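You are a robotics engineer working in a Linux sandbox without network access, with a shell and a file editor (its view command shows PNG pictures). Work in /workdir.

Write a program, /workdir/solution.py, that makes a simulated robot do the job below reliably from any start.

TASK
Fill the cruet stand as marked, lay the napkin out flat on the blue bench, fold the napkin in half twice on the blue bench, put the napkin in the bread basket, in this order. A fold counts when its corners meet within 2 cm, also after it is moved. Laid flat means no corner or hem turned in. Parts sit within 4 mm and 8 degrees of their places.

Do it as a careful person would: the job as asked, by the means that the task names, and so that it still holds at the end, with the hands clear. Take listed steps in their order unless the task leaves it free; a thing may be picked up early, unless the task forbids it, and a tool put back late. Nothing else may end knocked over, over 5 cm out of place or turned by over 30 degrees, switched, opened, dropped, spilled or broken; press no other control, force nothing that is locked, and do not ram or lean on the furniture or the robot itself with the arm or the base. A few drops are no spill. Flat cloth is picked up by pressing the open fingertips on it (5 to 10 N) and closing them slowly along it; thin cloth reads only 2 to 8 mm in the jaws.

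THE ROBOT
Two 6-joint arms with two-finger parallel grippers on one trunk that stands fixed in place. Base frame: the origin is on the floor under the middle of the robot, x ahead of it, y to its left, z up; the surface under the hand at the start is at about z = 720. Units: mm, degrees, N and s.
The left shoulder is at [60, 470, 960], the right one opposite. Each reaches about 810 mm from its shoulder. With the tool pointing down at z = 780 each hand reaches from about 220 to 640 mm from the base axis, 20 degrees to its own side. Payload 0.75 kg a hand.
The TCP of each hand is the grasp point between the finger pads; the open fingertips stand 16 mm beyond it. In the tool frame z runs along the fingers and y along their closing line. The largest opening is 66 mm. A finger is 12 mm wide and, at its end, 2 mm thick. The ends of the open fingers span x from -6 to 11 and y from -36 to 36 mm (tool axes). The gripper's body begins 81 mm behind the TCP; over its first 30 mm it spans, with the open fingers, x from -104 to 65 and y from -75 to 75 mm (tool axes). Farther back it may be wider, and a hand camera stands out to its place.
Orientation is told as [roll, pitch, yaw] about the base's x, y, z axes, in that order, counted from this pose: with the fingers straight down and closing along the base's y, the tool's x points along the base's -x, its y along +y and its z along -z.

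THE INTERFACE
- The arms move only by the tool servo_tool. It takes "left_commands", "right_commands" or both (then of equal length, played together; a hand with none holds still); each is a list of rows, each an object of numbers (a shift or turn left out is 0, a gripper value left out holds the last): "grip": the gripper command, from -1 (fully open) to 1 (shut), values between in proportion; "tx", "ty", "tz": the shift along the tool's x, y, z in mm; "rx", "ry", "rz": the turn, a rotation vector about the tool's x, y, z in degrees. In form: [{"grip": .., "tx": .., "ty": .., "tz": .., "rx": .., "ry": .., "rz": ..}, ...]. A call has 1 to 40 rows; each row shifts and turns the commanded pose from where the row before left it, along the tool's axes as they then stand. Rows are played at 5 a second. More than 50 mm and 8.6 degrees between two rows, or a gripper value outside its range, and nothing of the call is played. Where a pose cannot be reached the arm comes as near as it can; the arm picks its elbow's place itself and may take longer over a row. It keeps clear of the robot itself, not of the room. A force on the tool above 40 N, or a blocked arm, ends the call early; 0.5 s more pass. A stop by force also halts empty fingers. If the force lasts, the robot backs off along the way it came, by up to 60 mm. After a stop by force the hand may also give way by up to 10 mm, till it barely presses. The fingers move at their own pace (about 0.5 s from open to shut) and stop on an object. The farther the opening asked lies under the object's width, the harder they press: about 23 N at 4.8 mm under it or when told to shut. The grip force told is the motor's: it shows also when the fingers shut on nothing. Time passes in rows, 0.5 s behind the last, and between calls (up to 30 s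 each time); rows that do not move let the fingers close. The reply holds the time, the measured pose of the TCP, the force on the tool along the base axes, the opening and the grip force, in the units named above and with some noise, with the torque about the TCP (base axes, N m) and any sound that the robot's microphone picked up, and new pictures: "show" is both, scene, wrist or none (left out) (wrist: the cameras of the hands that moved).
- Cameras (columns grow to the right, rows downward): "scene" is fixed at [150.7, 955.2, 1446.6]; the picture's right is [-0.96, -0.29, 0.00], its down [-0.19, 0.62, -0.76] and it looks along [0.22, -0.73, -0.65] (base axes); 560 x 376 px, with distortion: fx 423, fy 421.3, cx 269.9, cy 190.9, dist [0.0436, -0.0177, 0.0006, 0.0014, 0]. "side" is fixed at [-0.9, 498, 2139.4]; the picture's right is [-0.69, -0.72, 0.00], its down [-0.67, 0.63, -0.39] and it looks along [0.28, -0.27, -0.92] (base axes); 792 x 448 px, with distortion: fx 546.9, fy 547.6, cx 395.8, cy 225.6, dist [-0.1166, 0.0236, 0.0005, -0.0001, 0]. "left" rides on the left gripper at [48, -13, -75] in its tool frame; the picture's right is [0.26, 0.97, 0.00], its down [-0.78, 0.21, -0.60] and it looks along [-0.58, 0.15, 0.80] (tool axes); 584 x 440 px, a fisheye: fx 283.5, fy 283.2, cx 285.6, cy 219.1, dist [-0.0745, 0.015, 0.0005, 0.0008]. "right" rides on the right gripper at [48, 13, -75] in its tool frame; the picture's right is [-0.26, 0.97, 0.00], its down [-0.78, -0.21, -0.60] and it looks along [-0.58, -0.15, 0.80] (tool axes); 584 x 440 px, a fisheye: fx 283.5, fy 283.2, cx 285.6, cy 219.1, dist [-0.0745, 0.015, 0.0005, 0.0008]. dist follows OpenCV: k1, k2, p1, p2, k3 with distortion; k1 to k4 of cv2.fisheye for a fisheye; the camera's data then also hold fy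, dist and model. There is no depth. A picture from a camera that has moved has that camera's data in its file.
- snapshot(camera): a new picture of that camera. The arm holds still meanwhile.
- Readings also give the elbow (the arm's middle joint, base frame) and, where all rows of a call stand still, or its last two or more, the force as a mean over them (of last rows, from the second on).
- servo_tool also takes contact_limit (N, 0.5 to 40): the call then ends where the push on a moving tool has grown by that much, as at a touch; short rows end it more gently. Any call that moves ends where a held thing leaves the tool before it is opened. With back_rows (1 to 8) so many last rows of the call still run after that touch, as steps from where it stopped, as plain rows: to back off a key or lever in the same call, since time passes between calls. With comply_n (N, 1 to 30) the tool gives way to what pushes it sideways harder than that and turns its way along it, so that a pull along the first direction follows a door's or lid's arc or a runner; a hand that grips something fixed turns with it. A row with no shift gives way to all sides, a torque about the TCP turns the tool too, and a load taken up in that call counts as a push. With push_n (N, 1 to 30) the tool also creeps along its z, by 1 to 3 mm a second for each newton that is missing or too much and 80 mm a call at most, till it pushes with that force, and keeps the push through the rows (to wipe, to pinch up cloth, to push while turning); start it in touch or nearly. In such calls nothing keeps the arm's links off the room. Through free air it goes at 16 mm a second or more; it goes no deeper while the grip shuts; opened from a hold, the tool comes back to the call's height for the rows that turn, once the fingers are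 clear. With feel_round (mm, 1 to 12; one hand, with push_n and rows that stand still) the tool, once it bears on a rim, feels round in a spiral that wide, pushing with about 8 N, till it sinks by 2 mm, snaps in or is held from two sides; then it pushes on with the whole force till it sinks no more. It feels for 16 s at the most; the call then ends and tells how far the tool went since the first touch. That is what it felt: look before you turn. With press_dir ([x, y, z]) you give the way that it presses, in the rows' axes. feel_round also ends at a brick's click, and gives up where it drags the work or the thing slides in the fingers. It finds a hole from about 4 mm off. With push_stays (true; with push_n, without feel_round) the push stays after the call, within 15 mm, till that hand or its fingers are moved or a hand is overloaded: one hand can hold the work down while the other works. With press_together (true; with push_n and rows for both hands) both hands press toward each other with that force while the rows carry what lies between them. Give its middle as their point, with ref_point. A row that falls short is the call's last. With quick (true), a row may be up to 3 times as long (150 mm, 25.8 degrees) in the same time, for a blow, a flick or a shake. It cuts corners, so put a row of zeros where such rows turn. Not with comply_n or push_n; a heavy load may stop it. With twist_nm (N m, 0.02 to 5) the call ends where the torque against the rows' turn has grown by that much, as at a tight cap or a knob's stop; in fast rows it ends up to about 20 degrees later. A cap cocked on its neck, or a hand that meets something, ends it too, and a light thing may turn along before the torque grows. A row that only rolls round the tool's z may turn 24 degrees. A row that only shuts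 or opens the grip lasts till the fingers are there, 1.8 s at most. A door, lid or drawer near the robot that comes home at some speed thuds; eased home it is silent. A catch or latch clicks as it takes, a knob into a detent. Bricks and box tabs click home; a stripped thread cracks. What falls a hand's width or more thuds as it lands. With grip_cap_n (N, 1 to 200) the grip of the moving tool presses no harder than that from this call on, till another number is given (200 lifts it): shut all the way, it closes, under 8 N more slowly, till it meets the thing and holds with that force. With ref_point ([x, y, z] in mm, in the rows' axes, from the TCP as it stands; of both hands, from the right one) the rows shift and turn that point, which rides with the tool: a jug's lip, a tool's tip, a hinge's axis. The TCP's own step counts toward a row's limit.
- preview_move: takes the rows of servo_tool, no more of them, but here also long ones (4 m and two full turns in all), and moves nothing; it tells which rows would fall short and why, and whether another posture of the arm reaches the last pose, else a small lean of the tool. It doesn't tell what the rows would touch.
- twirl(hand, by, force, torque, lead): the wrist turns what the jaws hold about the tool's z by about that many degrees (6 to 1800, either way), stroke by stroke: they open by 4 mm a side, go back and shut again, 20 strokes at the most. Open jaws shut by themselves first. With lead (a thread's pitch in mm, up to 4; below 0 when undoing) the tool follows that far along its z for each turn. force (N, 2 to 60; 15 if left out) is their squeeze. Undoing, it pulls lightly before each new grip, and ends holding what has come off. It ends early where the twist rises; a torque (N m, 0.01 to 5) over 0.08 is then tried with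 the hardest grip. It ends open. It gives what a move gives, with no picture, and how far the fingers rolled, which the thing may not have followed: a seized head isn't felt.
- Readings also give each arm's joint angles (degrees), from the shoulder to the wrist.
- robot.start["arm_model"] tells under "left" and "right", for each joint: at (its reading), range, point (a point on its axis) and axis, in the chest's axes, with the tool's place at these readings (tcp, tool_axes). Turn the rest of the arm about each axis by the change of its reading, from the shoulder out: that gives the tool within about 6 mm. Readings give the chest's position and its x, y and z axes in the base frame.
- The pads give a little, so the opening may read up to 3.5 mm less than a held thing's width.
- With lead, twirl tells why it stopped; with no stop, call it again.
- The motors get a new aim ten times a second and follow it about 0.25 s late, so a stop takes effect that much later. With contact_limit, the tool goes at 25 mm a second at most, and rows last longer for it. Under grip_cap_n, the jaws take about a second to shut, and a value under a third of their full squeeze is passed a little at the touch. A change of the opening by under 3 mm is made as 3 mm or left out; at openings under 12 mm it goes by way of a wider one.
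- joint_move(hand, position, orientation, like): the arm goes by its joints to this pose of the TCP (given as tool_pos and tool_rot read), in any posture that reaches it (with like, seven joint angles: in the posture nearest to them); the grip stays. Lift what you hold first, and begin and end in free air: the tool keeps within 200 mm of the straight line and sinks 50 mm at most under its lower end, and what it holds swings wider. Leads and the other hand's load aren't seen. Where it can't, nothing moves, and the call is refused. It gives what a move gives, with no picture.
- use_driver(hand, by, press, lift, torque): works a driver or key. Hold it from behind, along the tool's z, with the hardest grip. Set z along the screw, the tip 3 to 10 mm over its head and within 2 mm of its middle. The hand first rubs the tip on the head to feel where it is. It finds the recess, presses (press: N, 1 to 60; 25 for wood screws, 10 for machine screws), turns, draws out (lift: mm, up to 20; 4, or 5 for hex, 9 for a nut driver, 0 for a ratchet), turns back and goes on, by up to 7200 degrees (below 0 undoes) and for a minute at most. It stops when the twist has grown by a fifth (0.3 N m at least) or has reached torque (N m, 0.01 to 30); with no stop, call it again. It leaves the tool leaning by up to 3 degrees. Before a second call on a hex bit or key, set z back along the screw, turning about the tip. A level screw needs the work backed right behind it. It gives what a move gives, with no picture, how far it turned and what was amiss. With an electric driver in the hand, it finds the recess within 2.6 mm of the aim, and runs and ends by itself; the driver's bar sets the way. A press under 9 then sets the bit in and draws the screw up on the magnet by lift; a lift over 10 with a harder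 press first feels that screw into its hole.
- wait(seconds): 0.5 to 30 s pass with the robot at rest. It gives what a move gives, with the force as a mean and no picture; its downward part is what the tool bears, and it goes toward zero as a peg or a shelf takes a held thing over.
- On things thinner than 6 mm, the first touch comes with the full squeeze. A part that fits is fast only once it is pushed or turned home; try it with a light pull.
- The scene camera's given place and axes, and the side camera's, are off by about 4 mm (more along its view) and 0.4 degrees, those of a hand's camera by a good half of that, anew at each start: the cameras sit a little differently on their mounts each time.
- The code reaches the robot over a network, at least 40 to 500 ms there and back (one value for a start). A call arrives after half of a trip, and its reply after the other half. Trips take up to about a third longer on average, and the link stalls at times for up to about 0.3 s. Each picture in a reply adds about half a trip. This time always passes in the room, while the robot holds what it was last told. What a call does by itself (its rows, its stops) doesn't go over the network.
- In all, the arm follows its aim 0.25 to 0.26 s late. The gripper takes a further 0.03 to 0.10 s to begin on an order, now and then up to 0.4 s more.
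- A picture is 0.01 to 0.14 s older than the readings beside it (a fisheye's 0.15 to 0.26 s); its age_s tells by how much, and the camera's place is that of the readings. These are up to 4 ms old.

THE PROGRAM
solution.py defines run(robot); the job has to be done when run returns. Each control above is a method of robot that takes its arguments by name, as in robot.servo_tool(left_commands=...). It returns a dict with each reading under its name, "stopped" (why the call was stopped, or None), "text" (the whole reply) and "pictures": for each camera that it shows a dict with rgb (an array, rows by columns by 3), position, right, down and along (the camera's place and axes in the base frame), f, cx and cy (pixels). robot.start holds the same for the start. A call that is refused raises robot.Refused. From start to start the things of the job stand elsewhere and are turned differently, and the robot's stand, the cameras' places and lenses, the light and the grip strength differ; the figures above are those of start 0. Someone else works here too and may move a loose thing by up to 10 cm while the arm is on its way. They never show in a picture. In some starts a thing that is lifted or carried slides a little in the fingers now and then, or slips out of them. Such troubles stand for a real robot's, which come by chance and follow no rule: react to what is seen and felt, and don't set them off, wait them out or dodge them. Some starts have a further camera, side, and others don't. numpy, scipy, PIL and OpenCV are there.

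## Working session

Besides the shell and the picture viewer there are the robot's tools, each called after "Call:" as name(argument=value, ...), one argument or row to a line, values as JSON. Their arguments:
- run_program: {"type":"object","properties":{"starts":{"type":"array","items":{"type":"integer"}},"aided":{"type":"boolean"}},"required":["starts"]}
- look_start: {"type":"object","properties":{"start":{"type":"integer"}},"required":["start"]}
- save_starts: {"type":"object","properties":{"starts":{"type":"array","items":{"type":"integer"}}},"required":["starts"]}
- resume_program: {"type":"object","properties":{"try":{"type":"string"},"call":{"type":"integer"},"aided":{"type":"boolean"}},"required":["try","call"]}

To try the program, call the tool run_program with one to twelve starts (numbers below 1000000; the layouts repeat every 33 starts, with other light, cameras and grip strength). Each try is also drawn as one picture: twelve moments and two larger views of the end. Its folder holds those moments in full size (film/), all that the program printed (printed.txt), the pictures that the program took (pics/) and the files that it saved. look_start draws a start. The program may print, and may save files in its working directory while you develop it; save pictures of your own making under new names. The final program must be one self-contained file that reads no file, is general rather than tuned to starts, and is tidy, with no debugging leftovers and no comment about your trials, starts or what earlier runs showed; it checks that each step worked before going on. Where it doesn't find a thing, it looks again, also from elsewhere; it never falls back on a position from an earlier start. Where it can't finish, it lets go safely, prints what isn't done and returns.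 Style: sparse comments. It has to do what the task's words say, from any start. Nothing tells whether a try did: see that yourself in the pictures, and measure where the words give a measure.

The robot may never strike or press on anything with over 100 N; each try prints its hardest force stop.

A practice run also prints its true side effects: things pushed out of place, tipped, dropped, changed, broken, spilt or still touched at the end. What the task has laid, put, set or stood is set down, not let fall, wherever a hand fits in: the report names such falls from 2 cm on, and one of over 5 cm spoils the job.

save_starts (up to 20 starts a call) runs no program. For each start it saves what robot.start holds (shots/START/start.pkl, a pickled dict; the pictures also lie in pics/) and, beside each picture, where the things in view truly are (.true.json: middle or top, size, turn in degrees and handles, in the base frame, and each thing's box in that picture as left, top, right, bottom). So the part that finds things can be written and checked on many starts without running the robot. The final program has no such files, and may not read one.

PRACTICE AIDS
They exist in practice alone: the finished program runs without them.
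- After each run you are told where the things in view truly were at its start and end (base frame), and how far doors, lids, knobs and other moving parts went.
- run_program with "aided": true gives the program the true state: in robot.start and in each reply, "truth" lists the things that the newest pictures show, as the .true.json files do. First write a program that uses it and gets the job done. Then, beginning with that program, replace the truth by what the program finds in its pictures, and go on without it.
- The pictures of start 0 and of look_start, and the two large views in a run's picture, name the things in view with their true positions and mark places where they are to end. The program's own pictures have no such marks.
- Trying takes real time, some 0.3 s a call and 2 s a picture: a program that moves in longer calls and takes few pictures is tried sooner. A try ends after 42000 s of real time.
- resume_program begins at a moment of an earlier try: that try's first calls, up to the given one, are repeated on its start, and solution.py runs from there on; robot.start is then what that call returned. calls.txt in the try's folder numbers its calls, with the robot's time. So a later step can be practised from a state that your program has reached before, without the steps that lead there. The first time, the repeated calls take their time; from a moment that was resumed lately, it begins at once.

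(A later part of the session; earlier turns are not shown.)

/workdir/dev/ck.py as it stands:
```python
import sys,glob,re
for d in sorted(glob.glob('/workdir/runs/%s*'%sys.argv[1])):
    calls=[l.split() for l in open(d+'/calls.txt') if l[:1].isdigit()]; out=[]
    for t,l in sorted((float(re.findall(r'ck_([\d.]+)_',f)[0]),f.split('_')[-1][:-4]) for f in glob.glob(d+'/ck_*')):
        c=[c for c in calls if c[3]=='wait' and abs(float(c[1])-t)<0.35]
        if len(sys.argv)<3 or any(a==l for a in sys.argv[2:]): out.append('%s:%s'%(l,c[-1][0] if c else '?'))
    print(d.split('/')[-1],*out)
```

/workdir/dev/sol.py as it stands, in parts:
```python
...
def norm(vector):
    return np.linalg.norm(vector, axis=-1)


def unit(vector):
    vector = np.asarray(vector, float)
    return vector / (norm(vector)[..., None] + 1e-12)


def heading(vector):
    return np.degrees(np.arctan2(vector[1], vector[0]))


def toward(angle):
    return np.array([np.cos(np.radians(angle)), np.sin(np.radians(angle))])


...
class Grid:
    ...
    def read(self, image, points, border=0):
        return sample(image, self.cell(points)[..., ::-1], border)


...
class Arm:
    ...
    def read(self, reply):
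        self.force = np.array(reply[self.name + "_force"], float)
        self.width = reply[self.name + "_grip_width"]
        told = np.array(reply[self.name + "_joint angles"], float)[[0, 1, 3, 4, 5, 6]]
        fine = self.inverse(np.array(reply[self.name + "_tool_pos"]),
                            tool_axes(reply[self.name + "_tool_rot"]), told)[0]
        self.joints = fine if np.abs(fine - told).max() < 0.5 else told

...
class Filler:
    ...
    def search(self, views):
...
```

```bash
cd /workdir/dev; cat g18.py; cat g20.py; cat x_e.py; cat x_k.py; python3 g18.py 120; python3 g20.py 120
```

```text
from devkit import *
import re,ast
for d in sorted(glob.glob('/workdir/runs/%s_*'%sys.argv[1])):
    L=open(d+'/out.txt').read().split('\n'); cs=lambda l:np.array(ast.literal_eval(re.search(r'\[\[.*?\]\]',l)[0]),float)
    for i,l in enumerate(L):
        if ' pinched ' not in l: continue
        flat=cs([x for x in L[:i] if ' look ' in x][-1]); P=cs(l); f1=[x for x in L[i:] if ' fold1 ' in x and 'pic' in x][0]; Fo=cs(f1)
        pin=[x for x in L[:i] if x.startswith('pinch')][-1]; nums=np.array(re.findall(r'-?\d+\.\d*',pin),float).reshape(2,4)
        mid=[x for x in L[:i] if x.startswith('midline')][-1]
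        c=flat.mean(0); out=[]
        ids={(sx,sy):np.argmax((flat-c)[:,:2]@[sx,sy]) for sx in(1,-1) for sy in (1,-1)}
        al=unit((Fo[ids[1,1]]+Fo[ids[-1,1]]-Fo[ids[1,-1]]-Fo[ids[-1,-1]])[:2]); ou=toward(heading(al)-90)
        for k,sy in enumerate((1,-1)):
            a,b=ids[1,sy],ids[-1,sy]; w=unit((flat[a]-flat[b])[:2]); t=nums[k,1:3]
            e0=((flat[a]+flat[b])[:2]-2*t)@w; e1=((P[a]+P[b])[:2]-2*t)@w; dd=Fo[a]-Fo[b]
            out.append('w%.1f aim%4.0f gath%3.0f%3.0f asym%4.0f => out%4.0f al%4.0f z%3.0f'%(nums[k,0],e0,(flat[a]-P[a])[:2]@w,(P[b]-flat[b])[:2]@w,e1,dd[:2]@ou,dd[:2]@al,dd[2]))
        print(d[-2:],f1.split()[1],' | '.join(out),L[i+1][:12],'sh%.1f'%shear(flat)[0])
from devkit import *
import re,ast
for d in sorted(glob.glob('/workdir/runs/%s_*'%sys.argv[1])):
    L=open(d+'/out.txt').read().split('\n'); cs=lambda l:np.array(ast.literal_eval(re.search(r'\[\[.*?\]\]',l)[0]),float)
    for i,l in enumerate(L):
        if not re.search(r'pic\d+ fold2',l): continue
        last=lambda w:[x for x in L[:i] if re.search(r'\d %s \['%w,x)][-1]
        f1=last('fold1'); e=pickle.load(open(d+'/look%02d.pkl'%int(f1.split()[1][3:]),'rb')); N=Napkin(e['views'],e['room']); _,_,nr,fr=N.upright
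        al=unit(fr-nr); A=np.array([al,toward(heading(al)+90)]).T; c0=cs(f1); o=np.argsort(c0[:,0]); n,f=o[:2],o[2:]
        fm=lambda c,ids,org:' '.join('%3d%4d%3d'%(*((c[k,:2]-org)@A).round(),c[k,2]) for k in ids)
        print(d[-2:],l.split()[1],'near',' |'.join(fm(cs(x),n,nr) for x in (f1,last('tunnel'),last('clamped'))),'  => ',' |'.join(fm(cs(x),n,fr) for x in (last('laid'),l)))
        print('         far ',' |'.join(fm(cs(x),f,fr) for x in (f1,last('tunnel'),last('clamped'))),'  => ',' |'.join(fm(cs(x),f,fr) for x in (last('laid'),l)))
from x_k import *
import traceback
END=2150
def run(robot):
    D=Dev(robot); g,S,M,F,H,K,J=D.g,D.S,D.M,D.F,D.H,D.K,D.J; D.zooms=True; D.says=('laid','lifted','clamped','tunnel','pinched')
    now=lambda:g.reply['time_s']; flat=Napkin.is_flat; peers=[0]
    def near(N,pairs,tag):
        oc=D.true()
        for P in pairs:
            P={arm:c+20*unit(N.middle-c) for arm,c in P.items()}
            for arm,V in H.peer(P).items(): stereo(D,V,P[arm],tag,oc)
        return oc
    def is_flat(N):
        if now()>END-150: raise Unfinished('dev time')
        if not(N.is_open() and N.area>0.965*SIDE**2): return False
        oc=D.true(); z=oc[:,2]-720; far=oc[:,0]>oc[:,0].mean()
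        ok=flat(N) and z[far].max()<=13.5 and norm(oc-np.roll(oc,1,0)).min()>307
        if flat(N) or peers[0]<2:
            peers[0]+=not flat(N); fl,nl,nr,fr=N.upright; near(N,[{g.left:nl,g.right:nr},{g.left:fl,g.right:fr}],'flat')
        print('FLAT?',flat(N),ok); return ok
    Napkin.is_flat=is_flat
    worst=lambda oc:max([norm(oc[i]-oc[j]) for i in range(4) for j in range(i) if norm(oc[i]-oc[j])<150],default=999)
    with quiet():
        try:
            if D.label=='start':
                V=S.begin(); D.mark(); D.ck('begun')
                try: F.fill(V)
                finally: print('SEATED',seated(g))
                D.ck('filled'); J.clear_bench(); D.mark(); D.ck('room')
            N=H.see()
            while True:
                try:
                    N=H.halve(H.flatten(N))
                    if not .44<N.area/SIDE**2<.56: continue
                    oc=near(N,[{g.right:c} for c in N.upright[2:]],'strip'); print('RESULT fold1',round(worst(oc)),N.is_strip())
                    if worst(oc)>24: continue
                    for _ in range(3):
                        ok=K.fold_over(N); N=H.see('fold2' if ok else 'fold1')
                        if ok or not N.is_strip(): break
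                    if not ok: continue
                    oc=near(N,[{g.right:N.upright[3]}],'square'); print('RESULT fold2',round(worst(oc)),N.is_square())
                    if worst(oc)>32: continue
                    N,ok=J.stow(N); print('RESULT stow',round(worst(D.true())),ok)
                    if N.middle[1]<-200: near(N,[{g.right:N.upright[0]}],'stowed')
                except Mishap as m:
                    print('mishap',m); H.put_down(); N=H.see()
        except Exception: traceback.print_exc(file=sys.stdout)
from devkit import *
def stereo(D,views,p,tag,oc=None,h=65):
    grid=Grid(p-h,p+h,0.5); ims=[]
    for v in views:
        im=np.ascontiguousarray((255*(orth(v,grid,721)[0]/255.)**.7).astype(np.uint8)[::-1,::-1])
        for q in (() if oc is None else oc):
            c=(np.array(grid.shape)-1-grid.cell(v.on_plane(v.project(q),721)))[::-1]
            cv2.circle(im,tuple(np.clip(c,-99,999).round().astype(int).tolist()),2,(0,255,0),-1)
        ims.append(im)
    keepview('near%02d.pkl'%D.k,*views,p=p,oc=oc,tag=tag,room=D.room); D.put(np.hstack(ims),tag)
def relax(H,tip,inward,D=52,gather=10,first=22,last=7,force=6):
    options=[e for arm in H.rig.arms for e in H.holds(arm,tip+(D+first)/2*inward,heading(inward),D,(0,),3)]
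    hold=min(options,key=lambda e:e[0])[1]; arm=hold.arm; pose=hold.pose(hold.point)
    H.approach({arm:pose},D-first); H.rig.settle([arm],1.5,3)
    H.work_jaws(H.touch_down({arm:pose},force),{arm:inward},D-last); w=arm.width
    print('  outer finger',(tip_of(arm.pose())[:2]-tip)@inward-w/2,w)
    H.work_jaws({arm:arm.goal},{arm:inward},D-last-gather); print('  gathered',w-arm.width)
    H.lift_off([arm]); return arm
def go(robot):
    D=Dev(robot); g,S,H=D.g,D.S,D.H
    N=H.see(); fl,nl,nr,fr=N.upright; oc=D.say('')
    for a,b in ((nl,nr),(fl,fr)):
        P={g.left:a+20*unit(N.middle-a),g.right:b+20*unit(N.middle-b)}
        for arm,V in H.peer(P).items(): stereo(D,V,P[arm],'flat',oc)
    D.say('peered'); S.park(g.right); D.ck('peered')
    for c in (nl,fl):
        inward=unit(N.middle-c); k=np.argmin(norm(oc[:,:2]-c)); tip=oc[k,:2]-inward*(oc[k,2]-721)**2/60; print('tip',tip,c)
        for gather in (6,12,18):
            relax(H,tip,inward,52,gather); oc=D.say('g%d'%gather)
            stereo(D,H.peer({g.left:c+20*inward})[g.left],c+20*inward,'g%d'%gather,oc)
            if oc[k,2]<726: break
34 pic7 w2.2 aim   5 gath 32 29 asym   3 => out   6 al   2 z  1 | w2.0 aim   1 gath 18 27 asym  10 => out  23 al   6 z  1 [2.2, 2.0] sh0.3
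34 pic27 w1.7 aim   6 gath 28 25 asym   3 => out   5 al  -7 z  2 | w2.5 aim   4 gath 30 30 asym   5 => out   5 al  -4 z  3 [1.7, 2.5] sh-0.2
34 pic61 w2.2 aim   6 gath 31 30 asym   5 => out   7 al  -3 z  1 | w2.5 aim  -6 gath 20 52 asym  26 => out   3 al  -6 z  3 [2.2, 2.2] sh0.2
36 pic30 w2.6 aim  -0 gath 30 43 asym  13 => out  14 al -11 z  8 | w3.0 aim  15 gath 32 43 asym  26 => out  16 al  -3 z  7 [2.6, 2.8] sh-1.8
36 pic56 w2.2 aim  -1 gath 29 31 asym   1 => out  -1 al  -8 z 10 | w2.2 aim  14 gath 30 29 asym  13 => out  10 al  -9 z  8 [2.2, 2.2] sh-2.4
37 pic45 w2.7 aim   5 gath 29 45 asym  21 => out  14 al -13 z  8 | w2.3 aim  12 gath 32 28 asym   8 => out   3 al -13 z  2 [2.7, 2.3] sh-1.6
37 pic70 w2.9 aim  12 gath 31 26 asym   8 => out   9 al   1 z -8 | w1.9 aim   7 gath 29 25 asym   3 => out   5 al   3 z  0 [2.9, 1.9] sh-0.0
40 pic8 w8.5 aim   4 gath 23 32 asym  13 => out  23 al  -4 z  1 | w3.4 aim  -0 gath 30 24 asym  -6 => out   7 al  -2 z  1 [8.5, 3.4] sh0.5
40 pic39 w2.6 aim   5 gath 34 41 asym  11 => out  15 al  -7 z -1 | w2.2 aim  -5 gath 27 26 asym  -6 => out  18 al -16 z  4 [2.6, 2.2] sh0.5
43 pic22 w2.3 aim   4 gath 30 32 asym   6 => out   2 al   5 z 12 | w2.5 aim  16 gath 31 27 asym  12 => out  -1 al   8 z  2 [2.3, 2.5] sh-1.7
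43 pic47 w2.4 aim   6 gath 31 30 asym   5 => out  -2 al   6 z  2 | w2.8 aim  12 gath 31 26 asym   8 => out  -1 al  16 z  8 [2.0, 2.8] sh-2.3
45 pic8 w2.3 aim  12 gath 29 31 asym  14 => out  14 al  10 z  4 | w2.0 aim   6 gath 29 27 asym   4 => out   3 al   1 z  2 [2.3, 2.0] sh-0.5
45 pic32 w2.3 aim   8 gath 31 23 asym  -0 => out  -0 al -14 z  5 | w8.1 aim   6 gath 25 23 asym   4 => out  -2 al -13 z  1 [2.3, 8.1] sh-1.6
45 pic72 w2.3 aim   2 gath 29 31 asym   4 => out   0 al   1 z  0 | w2.0 aim  -1 gath 31 29 asym  -2 => out   9 al  10 z  7 [2.3, 2.0] sh-0.8
34 pic35 near  -1   5  4   3  10  1 |  7   7  1   9  11  1 |  7  13 23  13  15 18   =>  -10  15 22 -13  19 18 | -8   3  4 -14  10 13
         far  -11   5  3  -3  10  1 |-19   0  2 -12   5  1 |-19   0  3 -12   5  1   =>  -21  -1  2 -14   4  1 |-20  -2  1 -14   3  1
34 pic69 near  -1   5  4   6   8  1 | 10   6  5  20   8  1 |  9   7 25  19  16  8   =>  -17   9 26 -152 150 12 | -4   6  1 -152 151 12
         far   -7   6  2  -4  13  1 |-12   3  2  -7  11  1 |-12   3  2  -7  11  1   =>  -13   0  5  -9   8  1 |-13   1  1  -9   9  1
37 pic53 near   6   4  2  18   8  0 | 16   3  1  21   9  1 | 12   6 31  19  14 20   =>   -6   4 29  -9  17 22 |  1   1  3 -12  15 16
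         far   -9   7  9   4  21  1 |-15   3  8  -1  19  1 |-15   3  8  -1  19  1   =>   -8   3 13   5  20  1 | -4   3  4   6  23  1
37 pic78 near   1  14  1   4   9  1 |  8  13  3  20   8  1 |  5  14  4  19  12 20   =>  -111 117  4  -8  17 22 |-111 118  4  -1  19 15
         far   -9  19  9  -8  10  1 |-12  15  9 -12   6  1 |-12  15  9 -12   6  1   =>  -15  14  8 -15   1  4 |-14  14  8 -15   3  1
40 pic16 near   1   5  2   3  12  1 |  7   8  2  12  13  1 |  7   9 25  10  18 17   =>  -18  13 25 -18  22 20 |  6  41  1  -8  29  4
         far   -6  -1  2  -2  22  1 | -9  -4  2  -4  19  1 | -9  -4  2  -4  19  1   =>   -9  -4  2  -4  19  1 | -3   8  2   1  31  1
43 pic30 near  -2   2  1   6   3  3 | 13   2  1  17   4  3 | 10   6 23  15   9 29   =>    4  20 32  -5  17 29 | 10  19  3   8  20  1
         far   -6   8  1  -1   6 13 |-11   4  1  -7   2 13 |-11   5  1  -7   3 13   =>  -12   5  1  -9   3 13 |-11   3  1 -11   3 11
43 pic61 near   8  -3  4  22   2  8 |  1   8 15  16   1 26 |  1   8 15  16   1 26   =>    8  28 34  -7  16 35 | 10  16  7  -2  -1 12
         far   -5   8  1   1  10  3 | -5   9  1   0  11  4 | -5   9  1   0  11  4   =>   -4   9  1   2  15  5 | -3   8  1   3  13  1
45 pic17 near   0   8  1   1   5  3 | 16   8  1  12   6  2 | 15  13  7   9  26 11   =>  -137  86  4 -12  24  9 |-139  86  3 -10  19 13
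         far  -18  16  8  -8   3 12 |-21  14  8 -12   0 12 |-21  14  8 -12   0 12   =>  -24  16  1 -13   1  4 |-25  16  3 -13   0  3
45 pic84 near   0   9  1  22  -1  1 | 14   7  1  27   2  7 | 11  12 19  26   5 29   =>  -12  17 22 -37   5 25 |-12  13 15 -26   1 19
         far  -10   8  1  -8   8  1 |-11   7  1 -10   7  1 |-11   7  1 -10   7  1   =>  -10   6  1  -4   7  1 |-11   6  1  -7   7  1
```

```bash
cd /workdir/dev; cat devkit.py; cat x_f.py; cat x_q.py; cat wide.py; cat tops.py
```

```text
import pickle, numpy as np, cv2, copy
import sol
from sol import *
np.set_printoptions(suppress=True,linewidth=200,precision=1)
def T(r): return {t['name']+('_top' if 'top' in t else ''):t for t in r.get('truth',[])}
def save(name,obj): pickle.dump(obj,open(name,'wb'))
def png(name,im): cv2.imwrite(name,np.ascontiguousarray(im[...,::-1]) if im.ndim==3 else im)
def inside(P,stand,Tr):
    t=Tr['cruet stand']; P=np.array(P,float)
    return (P-[*t['centre'][:2],0])@about_z(stand[2]-t['yaw']).T+[*stand[:2],0]
LOG=[]
def WHY(g): return ' / '.join(l for l in g.reply['text'].split('\n') if not l.startswith(('left_','right_','time_s','chest')))[:260]
def watch(g,limit=8):
    play=g.play
    def p(paths,grips=None,pressing=False,**k):
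        st=play(paths,grips,pressing,**k)
        for a,path in paths.items():
            e=a.pose()-path[-1]; LOG.append((a.name,len(path),st,pressing or bool(k),e))
            if st: print('STOP',a.name,g.reply['time_s'],st[:90],a.force,e[:3])
            if not st and not k and not pressing and (norm(e[:3])>limit or norm(e[3:])>5): print('OFF',a.name,g.reply['time_s'],path[-1],e,round(a.posture(path[-1])[1]),WHY(g))
        return st
    g.play=p
def strip(g):
    g.robot=None; g.__dict__.pop('play',None); g.__dict__.pop('look',None); g.reply=None
def keep(g,S,name='state.pkl',**more):
    """state for resume_program"""
    d=dict(g.__dict__); 
    for k in ('robot','play','look','reply'): d.pop(k,None)
    sg=S.calibration.sightings
    for s,_ in sg: s.view.rgb=s.view.rgb[:1,:1]
    save(name,dict(rig=d,cal=S.calibration,**more))
def back(robot,path,cls=None):
    d=pickle.load(open(path if '/' in path[:1] else '/workdir/runs/%s/state.pkl'%path,'rb'))
    g=Rig.__new__(Rig); g.__dict__.update(d['rig']); g.robot=robot
    S=(cls or Survey)(g); S.calibration=d['cal']; g.wait(0.5); watch(g)
    for a in g.arms:
        if not hasattr(a,'command'): a.assume(a.__dict__.pop('drag'))
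    return g,S,d
def tru(g):
    """all truth via a fixed camera"""
    out={}
    for c in g.fixed: out.update(T(g.robot.snapshot(camera=c)))
    return out
class Nap:
    def __init__(s,g,S,T0): s.g,s.S,s.T0=g,S,T0
    def __call__(s,tag=None):
        t=T(s.g.robot.snapshot(camera='side' if 'side' in s.g.fixed else 'scene')).get('napkin') or tru(s.g).get('napkin')
        if not t: print(tag,'not in view'); return None
        oc=inside(t['own_corners'],s.S.calibration.stand,s.T0); s.t=t
        if tag: print(tag,oc.round().astype(int).tolist(),t['lies_open'],t['top_z'],{k:v for k,v in t.items() if k not in('box','centre','corners','lies_open','name','own_corners','top_z')} or '')
        return oc
def setup(robot,path):
    g,S,d=back(robot,path); T0=d['T0']; C=S.calibration
    room=Room(C); b=inside(T0['bread basket']['centre'],C.stand,T0); room.basket=np.r_[b[:2],C.stand[2]-T0['cruet stand']['yaw']]; room.ledge=b[0]+85+262
    return g,S,T0,room,Nap(g,S,T0)
def orth(v,grid,z=722):
    px=v.project(at_height(grid.points,z)); return sample(v.rgb,px), sample(blind(v),px,1)==0
def topview(views,oc=None,low=(190,-130),high=(700,330),step=1.0,z=722):
    """x up, y left; the mean of the views"""
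    grid=Grid(low,high,step); acc=0; w=1e-6
    for v in views:
        im,ok=orth(v,grid,z); acc=acc+im*ok[...,None].astype(float); w=w+ok
    im=(acc/w[...,None]).astype(np.uint8)
    f=lambda p:tuple(int(round(k)) for k in (np.array(grid.shape)-1-grid.cell(np.array(p,float)))[::-1])
    im=np.ascontiguousarray(im[::-1,::-1])
    for x in range(200,701,100): cv2.putText(im,str(x),(0,f([x,0])[1]+4),0,.4,(255,255,0),1)
    for y in range(-300,401,100): cv2.putText(im,str(y),(f([0,y])[0]-10,10),0,.4,(255,255,0),1)
    for x in range(200,701,50):
        for y in range(-300,401,50): cv2.circle(im,f([x,y]),1,(255,255,0),-1)
    if oc is not None:
        for k,p in enumerate(oc): cv2.circle(im,f(p),3,(0,255,0),1); cv2.putText(im,str(k),f(p),0,.5,(0,255,0),1)
    return im
def draw(N,oc=None,low=(190,-150),high=(700,350),marks=(),view=None,plain=False):
    im=topview(N.views if view is None else [N.views[view]],oc,low,high)
    f=lambda p:np.round(np.array([high[1]-1-p[1],high[0]-1-p[0]])).astype(np.int32)
    if plain: return im
    if N.area: cv2.polylines(im,[np.array([f(p) for p in N.outline])],True,(0,0,0),1)
    if N.area:
        for c in N.corners:
            cv2.line(im,tuple(map(int,f(c.tip))),tuple(map(int,f(c.tip+38*toward(c.inward)))),(255,0,255),2)
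            cv2.putText(im,'%d/%d'%(100*c.trueness,c.opening),tuple(map(int,f(c.tip-22*toward(c.inward))+[-22,4])),0,.45,(255,255,255),1)
    for p in marks: cv2.drawMarker(im,tuple(map(int,f(p))),(255,0,255),cv2.MARKER_CROSS,12,2)
    return im
def offline(run):
    import glob
    d=pickle.load(open(glob.glob('/workdir/runs/%s*/state.pkl'%run)[0],'rb')); C=d['cal']; T0=d['T0']
    room=Room(C); b=inside(T0['bread basket']['centre'],C.stand,T0); room.basket=np.r_[b[:2],C.stand[2]-T0['cruet stand']['yaw']]; room.ledge=b[0]+85+262
    return room,pickle.load(open(glob.glob('/workdir/runs/%s*/log.pkl'%run)[0],'rb'))
def dry(run):
    import glob
    d=pickle.load(open(glob.glob('/workdir/runs/%s*/state.pkl'%run)[0],'rb')); g=Rig.__new__(Rig); g.__dict__.update(d['rig'])
    S=Survey(g); S.calibration=C=d['cal']; T0=d['T0']
    room=Room(C); b=inside(T0['bread basket']['centre'],C.stand,T0); room.basket=np.r_[b[:2],C.stand[2]-T0['cruet stand']['yaw']]; room.ledge=b[0]+85+262
    return g,S,room
class Shots:
    """numbered pictures + a log of views with the true corners"""
    def __init__(s,g,H,room,nap): s.g,s.H,s.room,s.nap,s.k,s.log=g,H,room,nap,0,[]; H.debug=s.debug; s.pics=()
    def put(s,im): png('top%02d.png'%s.k,im); s.k+=1
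    def debug(s,tag):
        s.nap(tag)
        if tag in s.pics: s.put(s.g.look('scene').rgb)
    def __call__(s,target=None,tag='free'):
        V=s.H.look(np.array([400,s.H.middle] if target is None else target,float)); oc=s.nap(tag); N=Napkin(V,s.room)
        m=s.H.middle; s.put(draw(N,oc,(180,m-230),(660,m+230),view=int(m<0 or 1))); s.log.append(dict(views=V,oc=oc)); save('log.pkl',s.log); return N,oc
def gaps(oc): return {(i,j):(oc[i]-oc[j]).round().astype(int).tolist() for i in range(4) for j in range(i) if norm(oc[i]-oc[j])<80}
def shear(oc):
    a=(oc[0]-oc[1]+oc[3]-oc[2])[:2]; b=(oc[2]-oc[1]+oc[3]-oc[0])[:2]; return round(90-np.degrees(np.arccos(unit(a)@unit(b))),1),round(norm(a)/2),round(norm(b)/2)

class Pics:
    def __init__(s,limit=60): s.k=0; s.limit=limit
    def put(s,im):
        if s.k<s.limit: png('top%02d.png'%s.k,im)
        s.k+=1
    def held(s,view,c,foot,axis):
        im=view.rgb.copy(); fr=Rotation.align_vectors([axis],[UP])[0].as_matrix()
        for z in (0,c.wall/2):
            for p in view.project((c.radius*circle(36)+z*UP)@fr.T+foot): cv2.circle(im,tuple(np.clip(p,-999,999).round().astype(int).tolist()),1,(255,0,255),-1)
        s.put(im[:380,60:524])
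def seated(g):
    Tr={**T(g.robot.snapshot(camera='left')),**tru(g)}; t=Tr.get('cruet stand'); out=[]
    if not t: return 'stand not in view'
    for c in CRUETS:
        if c.name not in Tr: out.append('?'); continue
        e=Tr[c.name]; d=np.array(e['centre'])-on_stand(np.r_[t['centre'][:2],t['yaw']],c.well)
        out.append('%s %.0f z%.0f t%d'%(c.name[:3],norm(d[:2]),e['foot_top_z'][0],e['tilt']))
    return ' | '.join(out)
import contextlib,io
@contextlib.contextmanager
def quiet(name='out.txt'):
    with open(name,'a',buffering=1) as f, contextlib.redirect_stdout(f): yield

class HeldLog:
    def __init__(s,g,S,F): s.g,s.S,s.F,s.log=g,S,F,[]
    def __call__(s,tag,view):
        Tr=T(s.g.robot.snapshot(camera='left')); c=s.F.held
        if 'cruet stand' in Tr: s.T0=Tr
        e=Tr.get(c.name); v=copy.copy(view); v.__dict__.pop('tones',None); v.arm=copy.copy(view.arm)
        p=inside(e['centre'],s.ref[0],s.ref[1]) if e else None
        if e: print('  TRUE',tag,c.name,view.tool[1].T@(p-view.tool[0]),e['tilt'],e['foot_top_z'])
        s.log.append((tag,c.name,v,s.F.foot,e,p))

import glob,os
class Dev:
    """builds the job's objects, fresh or from the checkpoint that matches robot.start"""
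    def __init__(s,robot,old=None):
        s.J=J=Job(robot); s.g=g=J.rig; watch(g); s.S=J.survey; s.room=s.S.room; s.M,s.F,s.H,s.K=J.mover,J.filler,J.hands,J.folder; s.K.debug=s.scooping; s.limit=99
        s.k=0; s.log=[]; s.label='start'; s.ref=None; s.F.debug=lambda *a:None; s.H.debug=s.debug; s.pics=(); s.aided='truth' in robot.start
        t=robot.start['time_s']
        if old:
            d=pickle.load(open('/workdir/runs/%s/state.pkl'%old,'rb')); s.restore(dict(arms=d['rig']['arms'],cal=d['cal'],room=d['room'],ref=(d['room'].stand,d['T0']),shifts=(np.zeros(2),np.zeros(2)),label='filled'))
        elif t>1:
            for f in sorted(glob.glob('/workdir/runs/*/ck_%.1f_*.pkl'%t)):
                d=pickle.load(open(f,'rb'))
                if np.abs(d['arms'][0].joints-g.left.joints).max()+np.abs(d['arms'][1].joints-g.right.joints).max()<0.5: s.restore(d); break
            else: raise SystemExit('no checkpoint')
    def restore(s,d):
        C=s.S.calibration; C.places=d['cal'].places; C.sightings=d['cal'].sightings
        for a,b in zip(s.g.arms,d['arms']): a.__dict__.update(b.__dict__)
        for sg,_ in C.sightings: sg.view.arm=getattr(s.g,sg.view.arm.name)
        by={c.name:c for c in CRUETS}; r=d['room']
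        s.room.ledge,s.room.basket,s.room.loose,s.room.seated=r.ledge,r.basket,{by[c.name]:f for c,f in r.loose.items()},[by[c.name] for c in r.seated]
        s.M.stand_shift,s.M.basket_shift=d['shifts']; s.ref=d['ref']; s.label=d['label']; s.g.wait(0.5)
    def ck(s,label):
        s.g.wait(0.5); s.label=label
        for sg,_ in s.S.calibration.sightings: sg.view.rgb=sg.view.rgb[:1,:1]; sg.view.__dict__.pop('tones',None)
        save('ck_%.1f_%s.pkl'%(s.g.reply['time_s'],label),dict(arms=s.g.arms,cal=s.S.calibration,room=s.room,ref=s.ref,shifts=(s.M.stand_shift,s.M.basket_shift),label=label))
    def mark(s):
        if s.aided: s.ref=(s.room.stand.copy(),tru(s.g))
    def true(s,reply=None):
        if not s.aided: return None
        t=T(reply or {}).get('napkin')
        for c in s.g.fixed+['left','right']:
            t=t or T(s.g.robot.snapshot(camera=c)).get('napkin')
        s.t=t
        return inside(t['own_corners'],*s.ref) if t else None
    def say(s,tag,reply=None):
        oc=s.true(reply)
        if oc is not None: print('%4d'%s.g.reply['time_s'],tag,(oc-[0,0,720]).round().astype(int).tolist(),s.t['lies_open'],'top',int(s.t['top_z']-720),'shear %.1f %d %d'%shear(oc) if s.t['lies_open']>.8 else 'gaps %s'%[int(norm(oc[i]-oc[j])) for i in range(4) for j in range(i) if norm(oc[i]-oc[j])<100])
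        return oc
    def put(s,im,tag=''):
        im=np.ascontiguousarray(im); cv2.putText(im,'%d %s'%(s.k,tag),(40,34),0,.8,(255,255,0),2); png('top%02d.png'%s.k,im); s.k+=1
    def debug(s,tag,N=None,marks=()):
        if N is not None:
            oc=s.say('pic%d %s'%(s.k,tag)); c=np.array([430,0]) if tag[0]=='l' else N.middle.round(); h=260 if tag[0]=='l' else 195 if tag=='fold1' else 130; s.put(cv2.resize(draw(N,oc,c-h,c+h,marks,view=-1,plain=tag[0]!='l'),(520,520)),tag)
            vs=[copy.copy(v) for v in N.views]
            for v in vs: v.__dict__.pop('tones',None); v.arm=copy.copy(v.arm)
            save('look%02d.pkl'%(s.k-1),dict(views=vs,oc=oc,room=s.room,t=getattr(s,'t',None))); s.ck('%s.%d'%(tag,s.k-1))
            print("   seen %.3f" % (N.area / SIDE ** 2), N.sides.round(), "%.1f" % N.shear if N.area > 0.85 * SIDE ** 2 else "", N.tip_gaps.round(), np.round(N.dents), [int(t[2]) for t in N.tips], N.end_widths().round() if tag=='fold1' else '')
            s.limit-=1
            if s.limit<=0 and tag=='look': raise Unfinished('dev limit')
        elif tag in s.pics:
            s.say(tag); p=tip_of(s.g.right.pose()); p[2]=(p[2]+720)/2
            for c in s.cams:
                v=s.g.look(c); r=int(200*v.focal[0]/norm(p-v.position)); m=np.clip(v.project(p),r,np.array(v.rgb.shape[1::-1])-r).astype(int)
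                s.put(cv2.resize(v.rgb[m[1]-r:m[1]+r,m[0]-r:m[0]+r],(520,520),interpolation=cv2.INTER_CUBIC),tag)
        elif tag in s.says: s.say(tag)
    says=(); zooms=False; cams=('scene',)
    def scooping(s,tag,scoops=()):
        for c in scoops if s.zooms else ():
            v=s.g.look(c.arm); w=copy.copy(v); w.arm=copy.copy(v.arm); k=copy.copy(c); k.arm=w.arm; save('scoop%02d.pkl'%s.k,(tag,w,k)); r=130 if tag=='tunnel' else 150; m=np.clip(v.project(c.point(45,0,5)),r,[584-r,440-r]).astype(int); v.rgb=(255*(v.rgb/255.)**0.6).astype(np.uint8)
            s.put(cv2.resize(np.rot90(v.rgb[m[1]-r:m[1]+r,m[0]-r:m[0]+r],2 if tag=='tunnel' else -c.arm.side),(520,520),interpolation=cv2.INTER_CUBIC),tag)
        s.debug(tag)
def previews(g):
    """tells when the robot's own preview objects to a two-hand call"""
    robot=g.robot
    class R:
        def __getattr__(s,k): return getattr(robot,k)
        def servo_tool(s,**k):
            rows={n:v for n,v in k.items() if n.endswith('_commands')}
            if len(rows)==2:
                t=robot.preview_move(**rows)['text']
                if 'short' in t: print('PREVIEW',len(rows['left_commands']),t[:420].replace('\n',' '))
            t0=g.reply['time_s']; r=robot.servo_tool(**k); x=WHY_(r)
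            if x: print('TEXT',r['time_s'],x)
            return r
    g.robot=R()
def WHY_(r): return ' / '.join(l for l in r['text'].split('\n') if not l.startswith(('left_','right_','time_s','chest','left joints allow','right joints allow','truth')))[:300]

def keepview(name,*views,**more):
    vs=[copy.copy(v) for v in views]
    for v in vs: v.__dict__.pop('tones',None); v.arm=copy.copy(v.arm)
    save(name,dict(views=vs,**more))
def whole(robot,limit=24,zooms=True,setup=None):
    import traceback
    D=Dev(robot); g,S,M,F,H,K,J=D.g,D.S,D.M,D.F,D.H,D.K,D.J; D.zooms=zooms; D.limit=limit
    if setup: setup(D)
    with quiet():
        try:
            if D.label=='start':
                V=S.begin(); D.mark(); keepview('empty.pkl',*V[-5:-4],room=D.room); D.ck('begun')
                try: F.fill(V)
                finally:
                    if D.aided: print('SEATED',seated(g))
                D.ck('filled')
            if D.label=='begun': F.fill([]); print('SEATED',seated(g)); D.ck('filled')
            if D.label=='filled':
                keepview('full.pkl',S.find_stand(),room=D.room); J.clear_bench(); D.mark(); D.ck('room')
            if D.label.startswith('fold'):
                N=H.see(D.label[:5])
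                if D.label.startswith('fold1') and K.fold_over(N): N=H.see('fold2')
                if N.is_square() and J.stow(N)[1]: print('DONE',g.reply['time_s']); return
            J.do_napkin(); print('DONE',g.reply['time_s'])
        except Exception: traceback.print_exc(file=sys.stdout)
        finally:
            if D.putback:
                try: J.finish(); print('FINISHED',g.reply['time_s'])
                except Exception: traceback.print_exc(file=sys.stdout)
Dev.putback=True
import sys
def loadv(f,ref,width=66):
    """a picture of the run's pics folder as a View; ref = any View of that arm"""
    import json
    p=json.load(open(f[:-4]+'.json')); p['rgb']=np.ascontiguousarray(cv2.imread(f)[...,::-1]); v=View(p); a=copy.copy(ref.arm)
    p0,r0=ref.told_tool; R=v.told[1]@(r0.T@ref.told[1]).T; P=v.told[0]-R@r0.T@(ref.told[0]-p0)
    ang=tool_angles(R); e=a.errors; a.errors=e*0; q=a.posture(np.r_[P,ang])[0]; a.errors=e; a.joints=q; a.width=width
    return View(p,a)
from x_k import *
def report(D,flat):
    Fo=D.true(); c=flat.mean(0); ids={(sx,sy):np.argmax((flat-c)[:,:2]@[sx,sy]) for sx in(1,-1) for sy in (1,-1)}
    al=unit((Fo[ids[1,1]]+Fo[ids[-1,1]]-Fo[ids[1,-1]]-Fo[ids[-1,-1]])[:2]); ou=toward(heading(al)-90)
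    print('FOLD1 out/al/z',[np.array([d[:2]@ou,d[:2]@al,d[2]]).round() for d in (Fo[ids[1,s]]-Fo[ids[-1,s]] for s in (1,-1))])
def wrists(D,tags):
    g=D.g; dbg=D.H.debug
    def debug(tag,*a):
        if tag in tags and D.folding:
            V=[g.look(arm) for arm in g.arms]; keepview('near%02d.pkl'%D.k,*V,tag=tag); D.put(np.hstack([v.rgb for v in V]),tag); print(tag,[np.r_[tip_of(a.pose()),a.pose()[3]] for a in g.arms])
        dbg(tag,*a)
    D.H.debug=debug
def go(robot,beyond=4,force=7,width=66,unfold=True,tags=('hover','pinched')):
    D=Dev(robot); g,S,H=D.g,D.S,D.H; D.says=('pinched',); wrists(D,tags); sol.RIDGE_FORCE=force
    N=H.see(); flat=D.true(); D.folding=True
    N=H.halve(N,width,beyond); report(D,flat); D.folding=False
    if unfold: H.unfold(N,N.upright[:1:-1]); H.see()
from devkit import *
def go(robot,setup=None):
    D=Dev(robot); g,S,H,K,J=D.g,D.S,D.H,D.K,D.J; D.zooms=True; D.says=('laid','lifted','under','clamped','slid','tunnel','narrow')
    if setup: setup(D)
    N=H.see(D.label[:5])
    if D.label.startswith('fold1'):
        if not K.fold_over(N): H.see('fold1'); return
        N=H.see('fold2')
    print(J.stow(N)[1])
"""wide.py cols scale RUN:k,k : 2:1 pictures"""
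import sys,cv2,numpy as np
cols=int(sys.argv[1]); sc=float(sys.argv[2]); ims=[]
for a in sys.argv[3:]:
    r,ks=a.split(':')
    ims+=[cv2.resize(cv2.imread('/workdir/runs/%s/top%02d.png'%(r,int(k))),(int(520*sc),int(260*sc)),interpolation=cv2.INTER_AREA) for k in ks.split(',')]
ims+=[ims[0]*0]*(-len(ims)%cols)
cv2.imwrite('/workdir/dev/o.png',np.vstack([np.hstack(ims[k:k+cols]) for k in range(0,len(ims),cols)]))
"""tops.py cols size RUN:k,k ... : the numbered topNN.png pictures"""
import sys,cv2,numpy as np,os
if os.path.exists('/workdir/dev/o.png'): os.remove('/workdir/dev/o.png')
ims=[]; cols=int(sys.argv[1]); size=int(sys.argv[2])
for a in sys.argv[3:]:
    r,ks=a.split(':')
    for k in ks.split(','):
        im=cv2.imread('/workdir/runs/%s/top%02d.png'%(r,int(k)))
        ims.append(cv2.resize(im,(size,size),interpolation=cv2.INTER_AREA))
ims+=[ims[0]*0]*(-len(ims)%cols)
cv2.imwrite('/workdir/dev/o.png',np.vstack([np.hstack(ims[k:k+cols]) for k in range(0,len(ims),cols)]))
```

```bash
cd /workdir/dev; cat > g21.py <<'E'
from devkit import *
import re,ast
for d in sorted(glob.glob('/workdir/runs/%s_*'%sys.argv[1])):
    L=open(d+'/out.txt').read().split('\n'); cs=lambda l:np.array(ast.literal_eval(re.search(r'\[\[.*?\]\]',l)[0]),float)
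    for i,l in enumerate(L):
        if ' pinched ' not in l: continue
        fl=[x for x in L[:i] if ' look ' in x][-1]; flat=cs(fl); f1=[x for x in L[i:] if ' fold1 ' in x and 'pic' in x][0]; Fo=cs(f1); La=cs([x for x in L[i:] if ' laid ' in x][0])
        c=flat.mean(0); out=[]
        ids={(sx,sy):np.argmax((flat-c)[:,:2]@[sx,sy]) for sx in(1,-1) for sy in (1,-1)}
        al=unit((Fo[ids[1,1]]+Fo[ids[-1,1]]-Fo[ids[1,-1]]-Fo[ids[-1,-1]])[:2]); ou=toward(heading(al)-90)
        for k,sy in enumerate((1,-1)):
            a,b=ids[1,sy],ids[-1,sy]; out.append('side%4.0f z%3.0f%3.0f '%(norm(flat[a]-flat[b]),flat[a][2],flat[b][2])+' -> '.join('%4.0f%4.0f%3.0f'%(dd[:2]@ou,dd[:2]@al,dd[2]) for dd in (La[a]-La[b],Fo[a]-Fo[b])))
        print(d[-2:],fl.split()[1],f1.split()[1],' | '.join(out),'far %.0f near %.0f'%(norm(flat[ids[1,1]]-flat[ids[1,-1]]),norm(flat[ids[-1,1]]-flat[ids[-1,-1]])),[x for x in L[:i] if x.startswith('fold (')][-1][-40:])
E
python3 g21.py 120
```

```text
34 pic2 pic7 side 333 z  2  1    6   1  1 ->    6   2  1 | side 332 z  2  1   22   6  1 ->   23   6  1 far 330 near 335 y([-0.1,  1. ]), 60) [(-85, 0), (95, 0)]
34 pic22 pic27 side 322 z  1  3    8  -7  1 ->    5  -7  2 | side 330 z  3 10    5  -4  4 ->    5  -4  3 far 326 near 324 ay([-0.1,  1. ]), 60) [(85, 0), (85, 0)]
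34 pic56 pic61 side 328 z  1  3    8  -4  2 ->    7  -3  1 | side 319 z  6  9    3  -7  3 ->    3  -6  3 far 330 near 327 ay([-0.1,  1. ]), 60) [(91, 0), (91, 0)]
36 pic25 pic30 side 326 z  9  3   14 -11  8 ->   14 -11  8 | side 329 z 10  1   17  -3  5 ->   16  -3  7 far 324 near 323 ay([-0.1,  1. ]), 60) [(90, 0), (90, 0)]
36 pic51 pic56 side 326 z 13  1   -1  -8 10 ->   -1  -8 10 | side 331 z  7  1   14  -7 11 ->   10  -9  8 far 322 near 320 ay([-0.1,  1. ]), 60) [(91, 0), (91, 0)]
37 pic40 pic45 side 327 z  4  8   20 -15  8 ->   14 -13  8 | side 331 z  4 11    2 -14  3 ->    3 -13  2 far 330 near 322 ay([-0.1,  1. ]), 60) [(90, 0), (90, 0)]
37 pic65 pic70 side 322 z  1  1    9   1 -8 ->    9   1 -8 | side 318 z  1  2    5   3  0 ->    5   3  0 far 321 near 328 ay([-0.1,  1. ]), 60) [(87, 0), (87, 0)]
40 pic3 pic8 side 333 z  2  1   23  -4  1 ->   23  -4  1 | side 324 z  1  2    8  -2  1 ->    7  -2  1 far 334 near 329 ay([-0.1,  1. ]), 60) [(91, 0), (91, 0)]
40 pic34 pic39 side 332 z  5  1   15  -6  0 ->   15  -7 -1 | side 323 z  4 16   18 -17  4 ->   18 -16  4 far 321 near 319 ay([-0.1,  1. ]), 60) [(89, 0), (89, 0)]
43 pic17 pic22 side 329 z  6  8    0   4 12 ->    2   5 12 | side 328 z  1  2   -1   8  2 ->   -1   8  2 far 326 near 331 ay([-0.1,  1. ]), 60) [(89, 0), (89, 0)]
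43 pic42 pic47 side 327 z  1  3   -1   6  2 ->   -2   6  2 | side 327 z  7  3   -1  16  8 ->   -1  16  8 far 319 near 332 ay([-0.1,  1. ]), 60) [(85, 0), (85, 0)]
45 pic3 pic8 side 325 z  1  8   14   9  5 ->   14  10  4 | side 319 z  1 12    3   1  2 ->    3   1  2 far 332 near 316 ay([-0.1,  1. ]), 60) [(91, 0), (91, 0)]
45 pic27 pic32 side 322 z  3  3   -0 -14  6 ->   -0 -14  5 | side 323 z  1 12   -1 -12  0 ->   -2 -13  1 far 328 near 328 ay([-0.1,  1. ]), 60) [(92, 0), (92, 0)]
45 pic67 pic72 side 326 z  1  5    0   2  0 ->    0   1  0 | side 326 z  4  5    9  10  7 ->    9  10  7 far 323 near 323 ay([-0.1,  1. ]), 60) [(86, 0), (86, 0)]
```

```bash
cd /workdir/dev; python3 -c "
import cv2,numpy as np
cv2.imwrite('o.png',np.vstack([cv2.imread('/workdir/runs/121_start34/top%02d.png'%k) for k in (1,2)]))"; python3 ck.py 121; sed -n 1,398p parts/10_base.py | grep -n "def \|^class \|^[A-Z_, ]* = "
```

```text
121_start34 look.0:488 fold1.3:519 look.4:554
14:BENCH_Z = 720.0
15:UP = np.array([0.0, 0.0, 1.0])
16:SOFTNESS = np.array([0.33, 0.2, 0.15, 0.4, 0.4, 0.4])  # degrees a newton metre
17:TOOL_DOWN = np.diag([-1.0, 1.0, -1.0])
20:class Unfinished(Exception):
24:class Mishap(Exception):
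30:def turn(vector):
34:def turn_of(matrix):
38:def about_z(angle):
43:def about_y(angle):
48:def tool_axes(angles):
54:def tool_angles(axes):
58:def wrap(angle):
62:def norm(vector):
66:def unit(vector):
71:def heading(vector):
75:def toward(angle):
79:def at_height(points, z):
84:def raised(pose, height):
90:class View:
93:    def __init__(self, picture, arm=None):
108:    def pose_with(self, errors):
114:    def update(self):
120:    def project(self, points, pose=None):
136:    def rays(self, pixels):
146:    def on_plane(self, pixels, z):
151:def sample(image, pixels, border=0):
161:def disc(radius):
165:class Grid:
168:    def __init__(self, low, high, step):
173:    def point(self, cell):
176:    def cell(self, point):
179:    def read(self, image, points, border=0):
185:class Arm:
188:    def __init__(self, start, name):
203:    def read(self, reply):
211:    def forward(self, q):
218:    def inverse(self, position, axes, near):
237:    def posture(self, pose, most_twist=100):
246:    def frame(self, joints=None, errors=None):
251:    def solve(self, pose, near):
258:    def pose(self, joints=None):
266:    def lag(self, q):
274:    def give(self, force):
281:    def drag(self):
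286:    def assume(self, drag):
290:    def rows(self, poses, grips):
309:def grip_for(width):
313:class Rig:
314:    def __init__(self, robot):
321:    def other(self, arm):
324:    def note(self, reply):
330:    def play(self, paths, grips=None, pressing=False, **options):
359:    def move(self, routes, speed=170, grips=None, **options):
370:    def travel(self, routes, speed=170, grips=None):
375:    def settle(self, arms, within=1.0, tries=4):
382:    def set_grip(self, grips, rows=2, **options):
389:    def wait(self, seconds):
393:    def look(self, camera):
```

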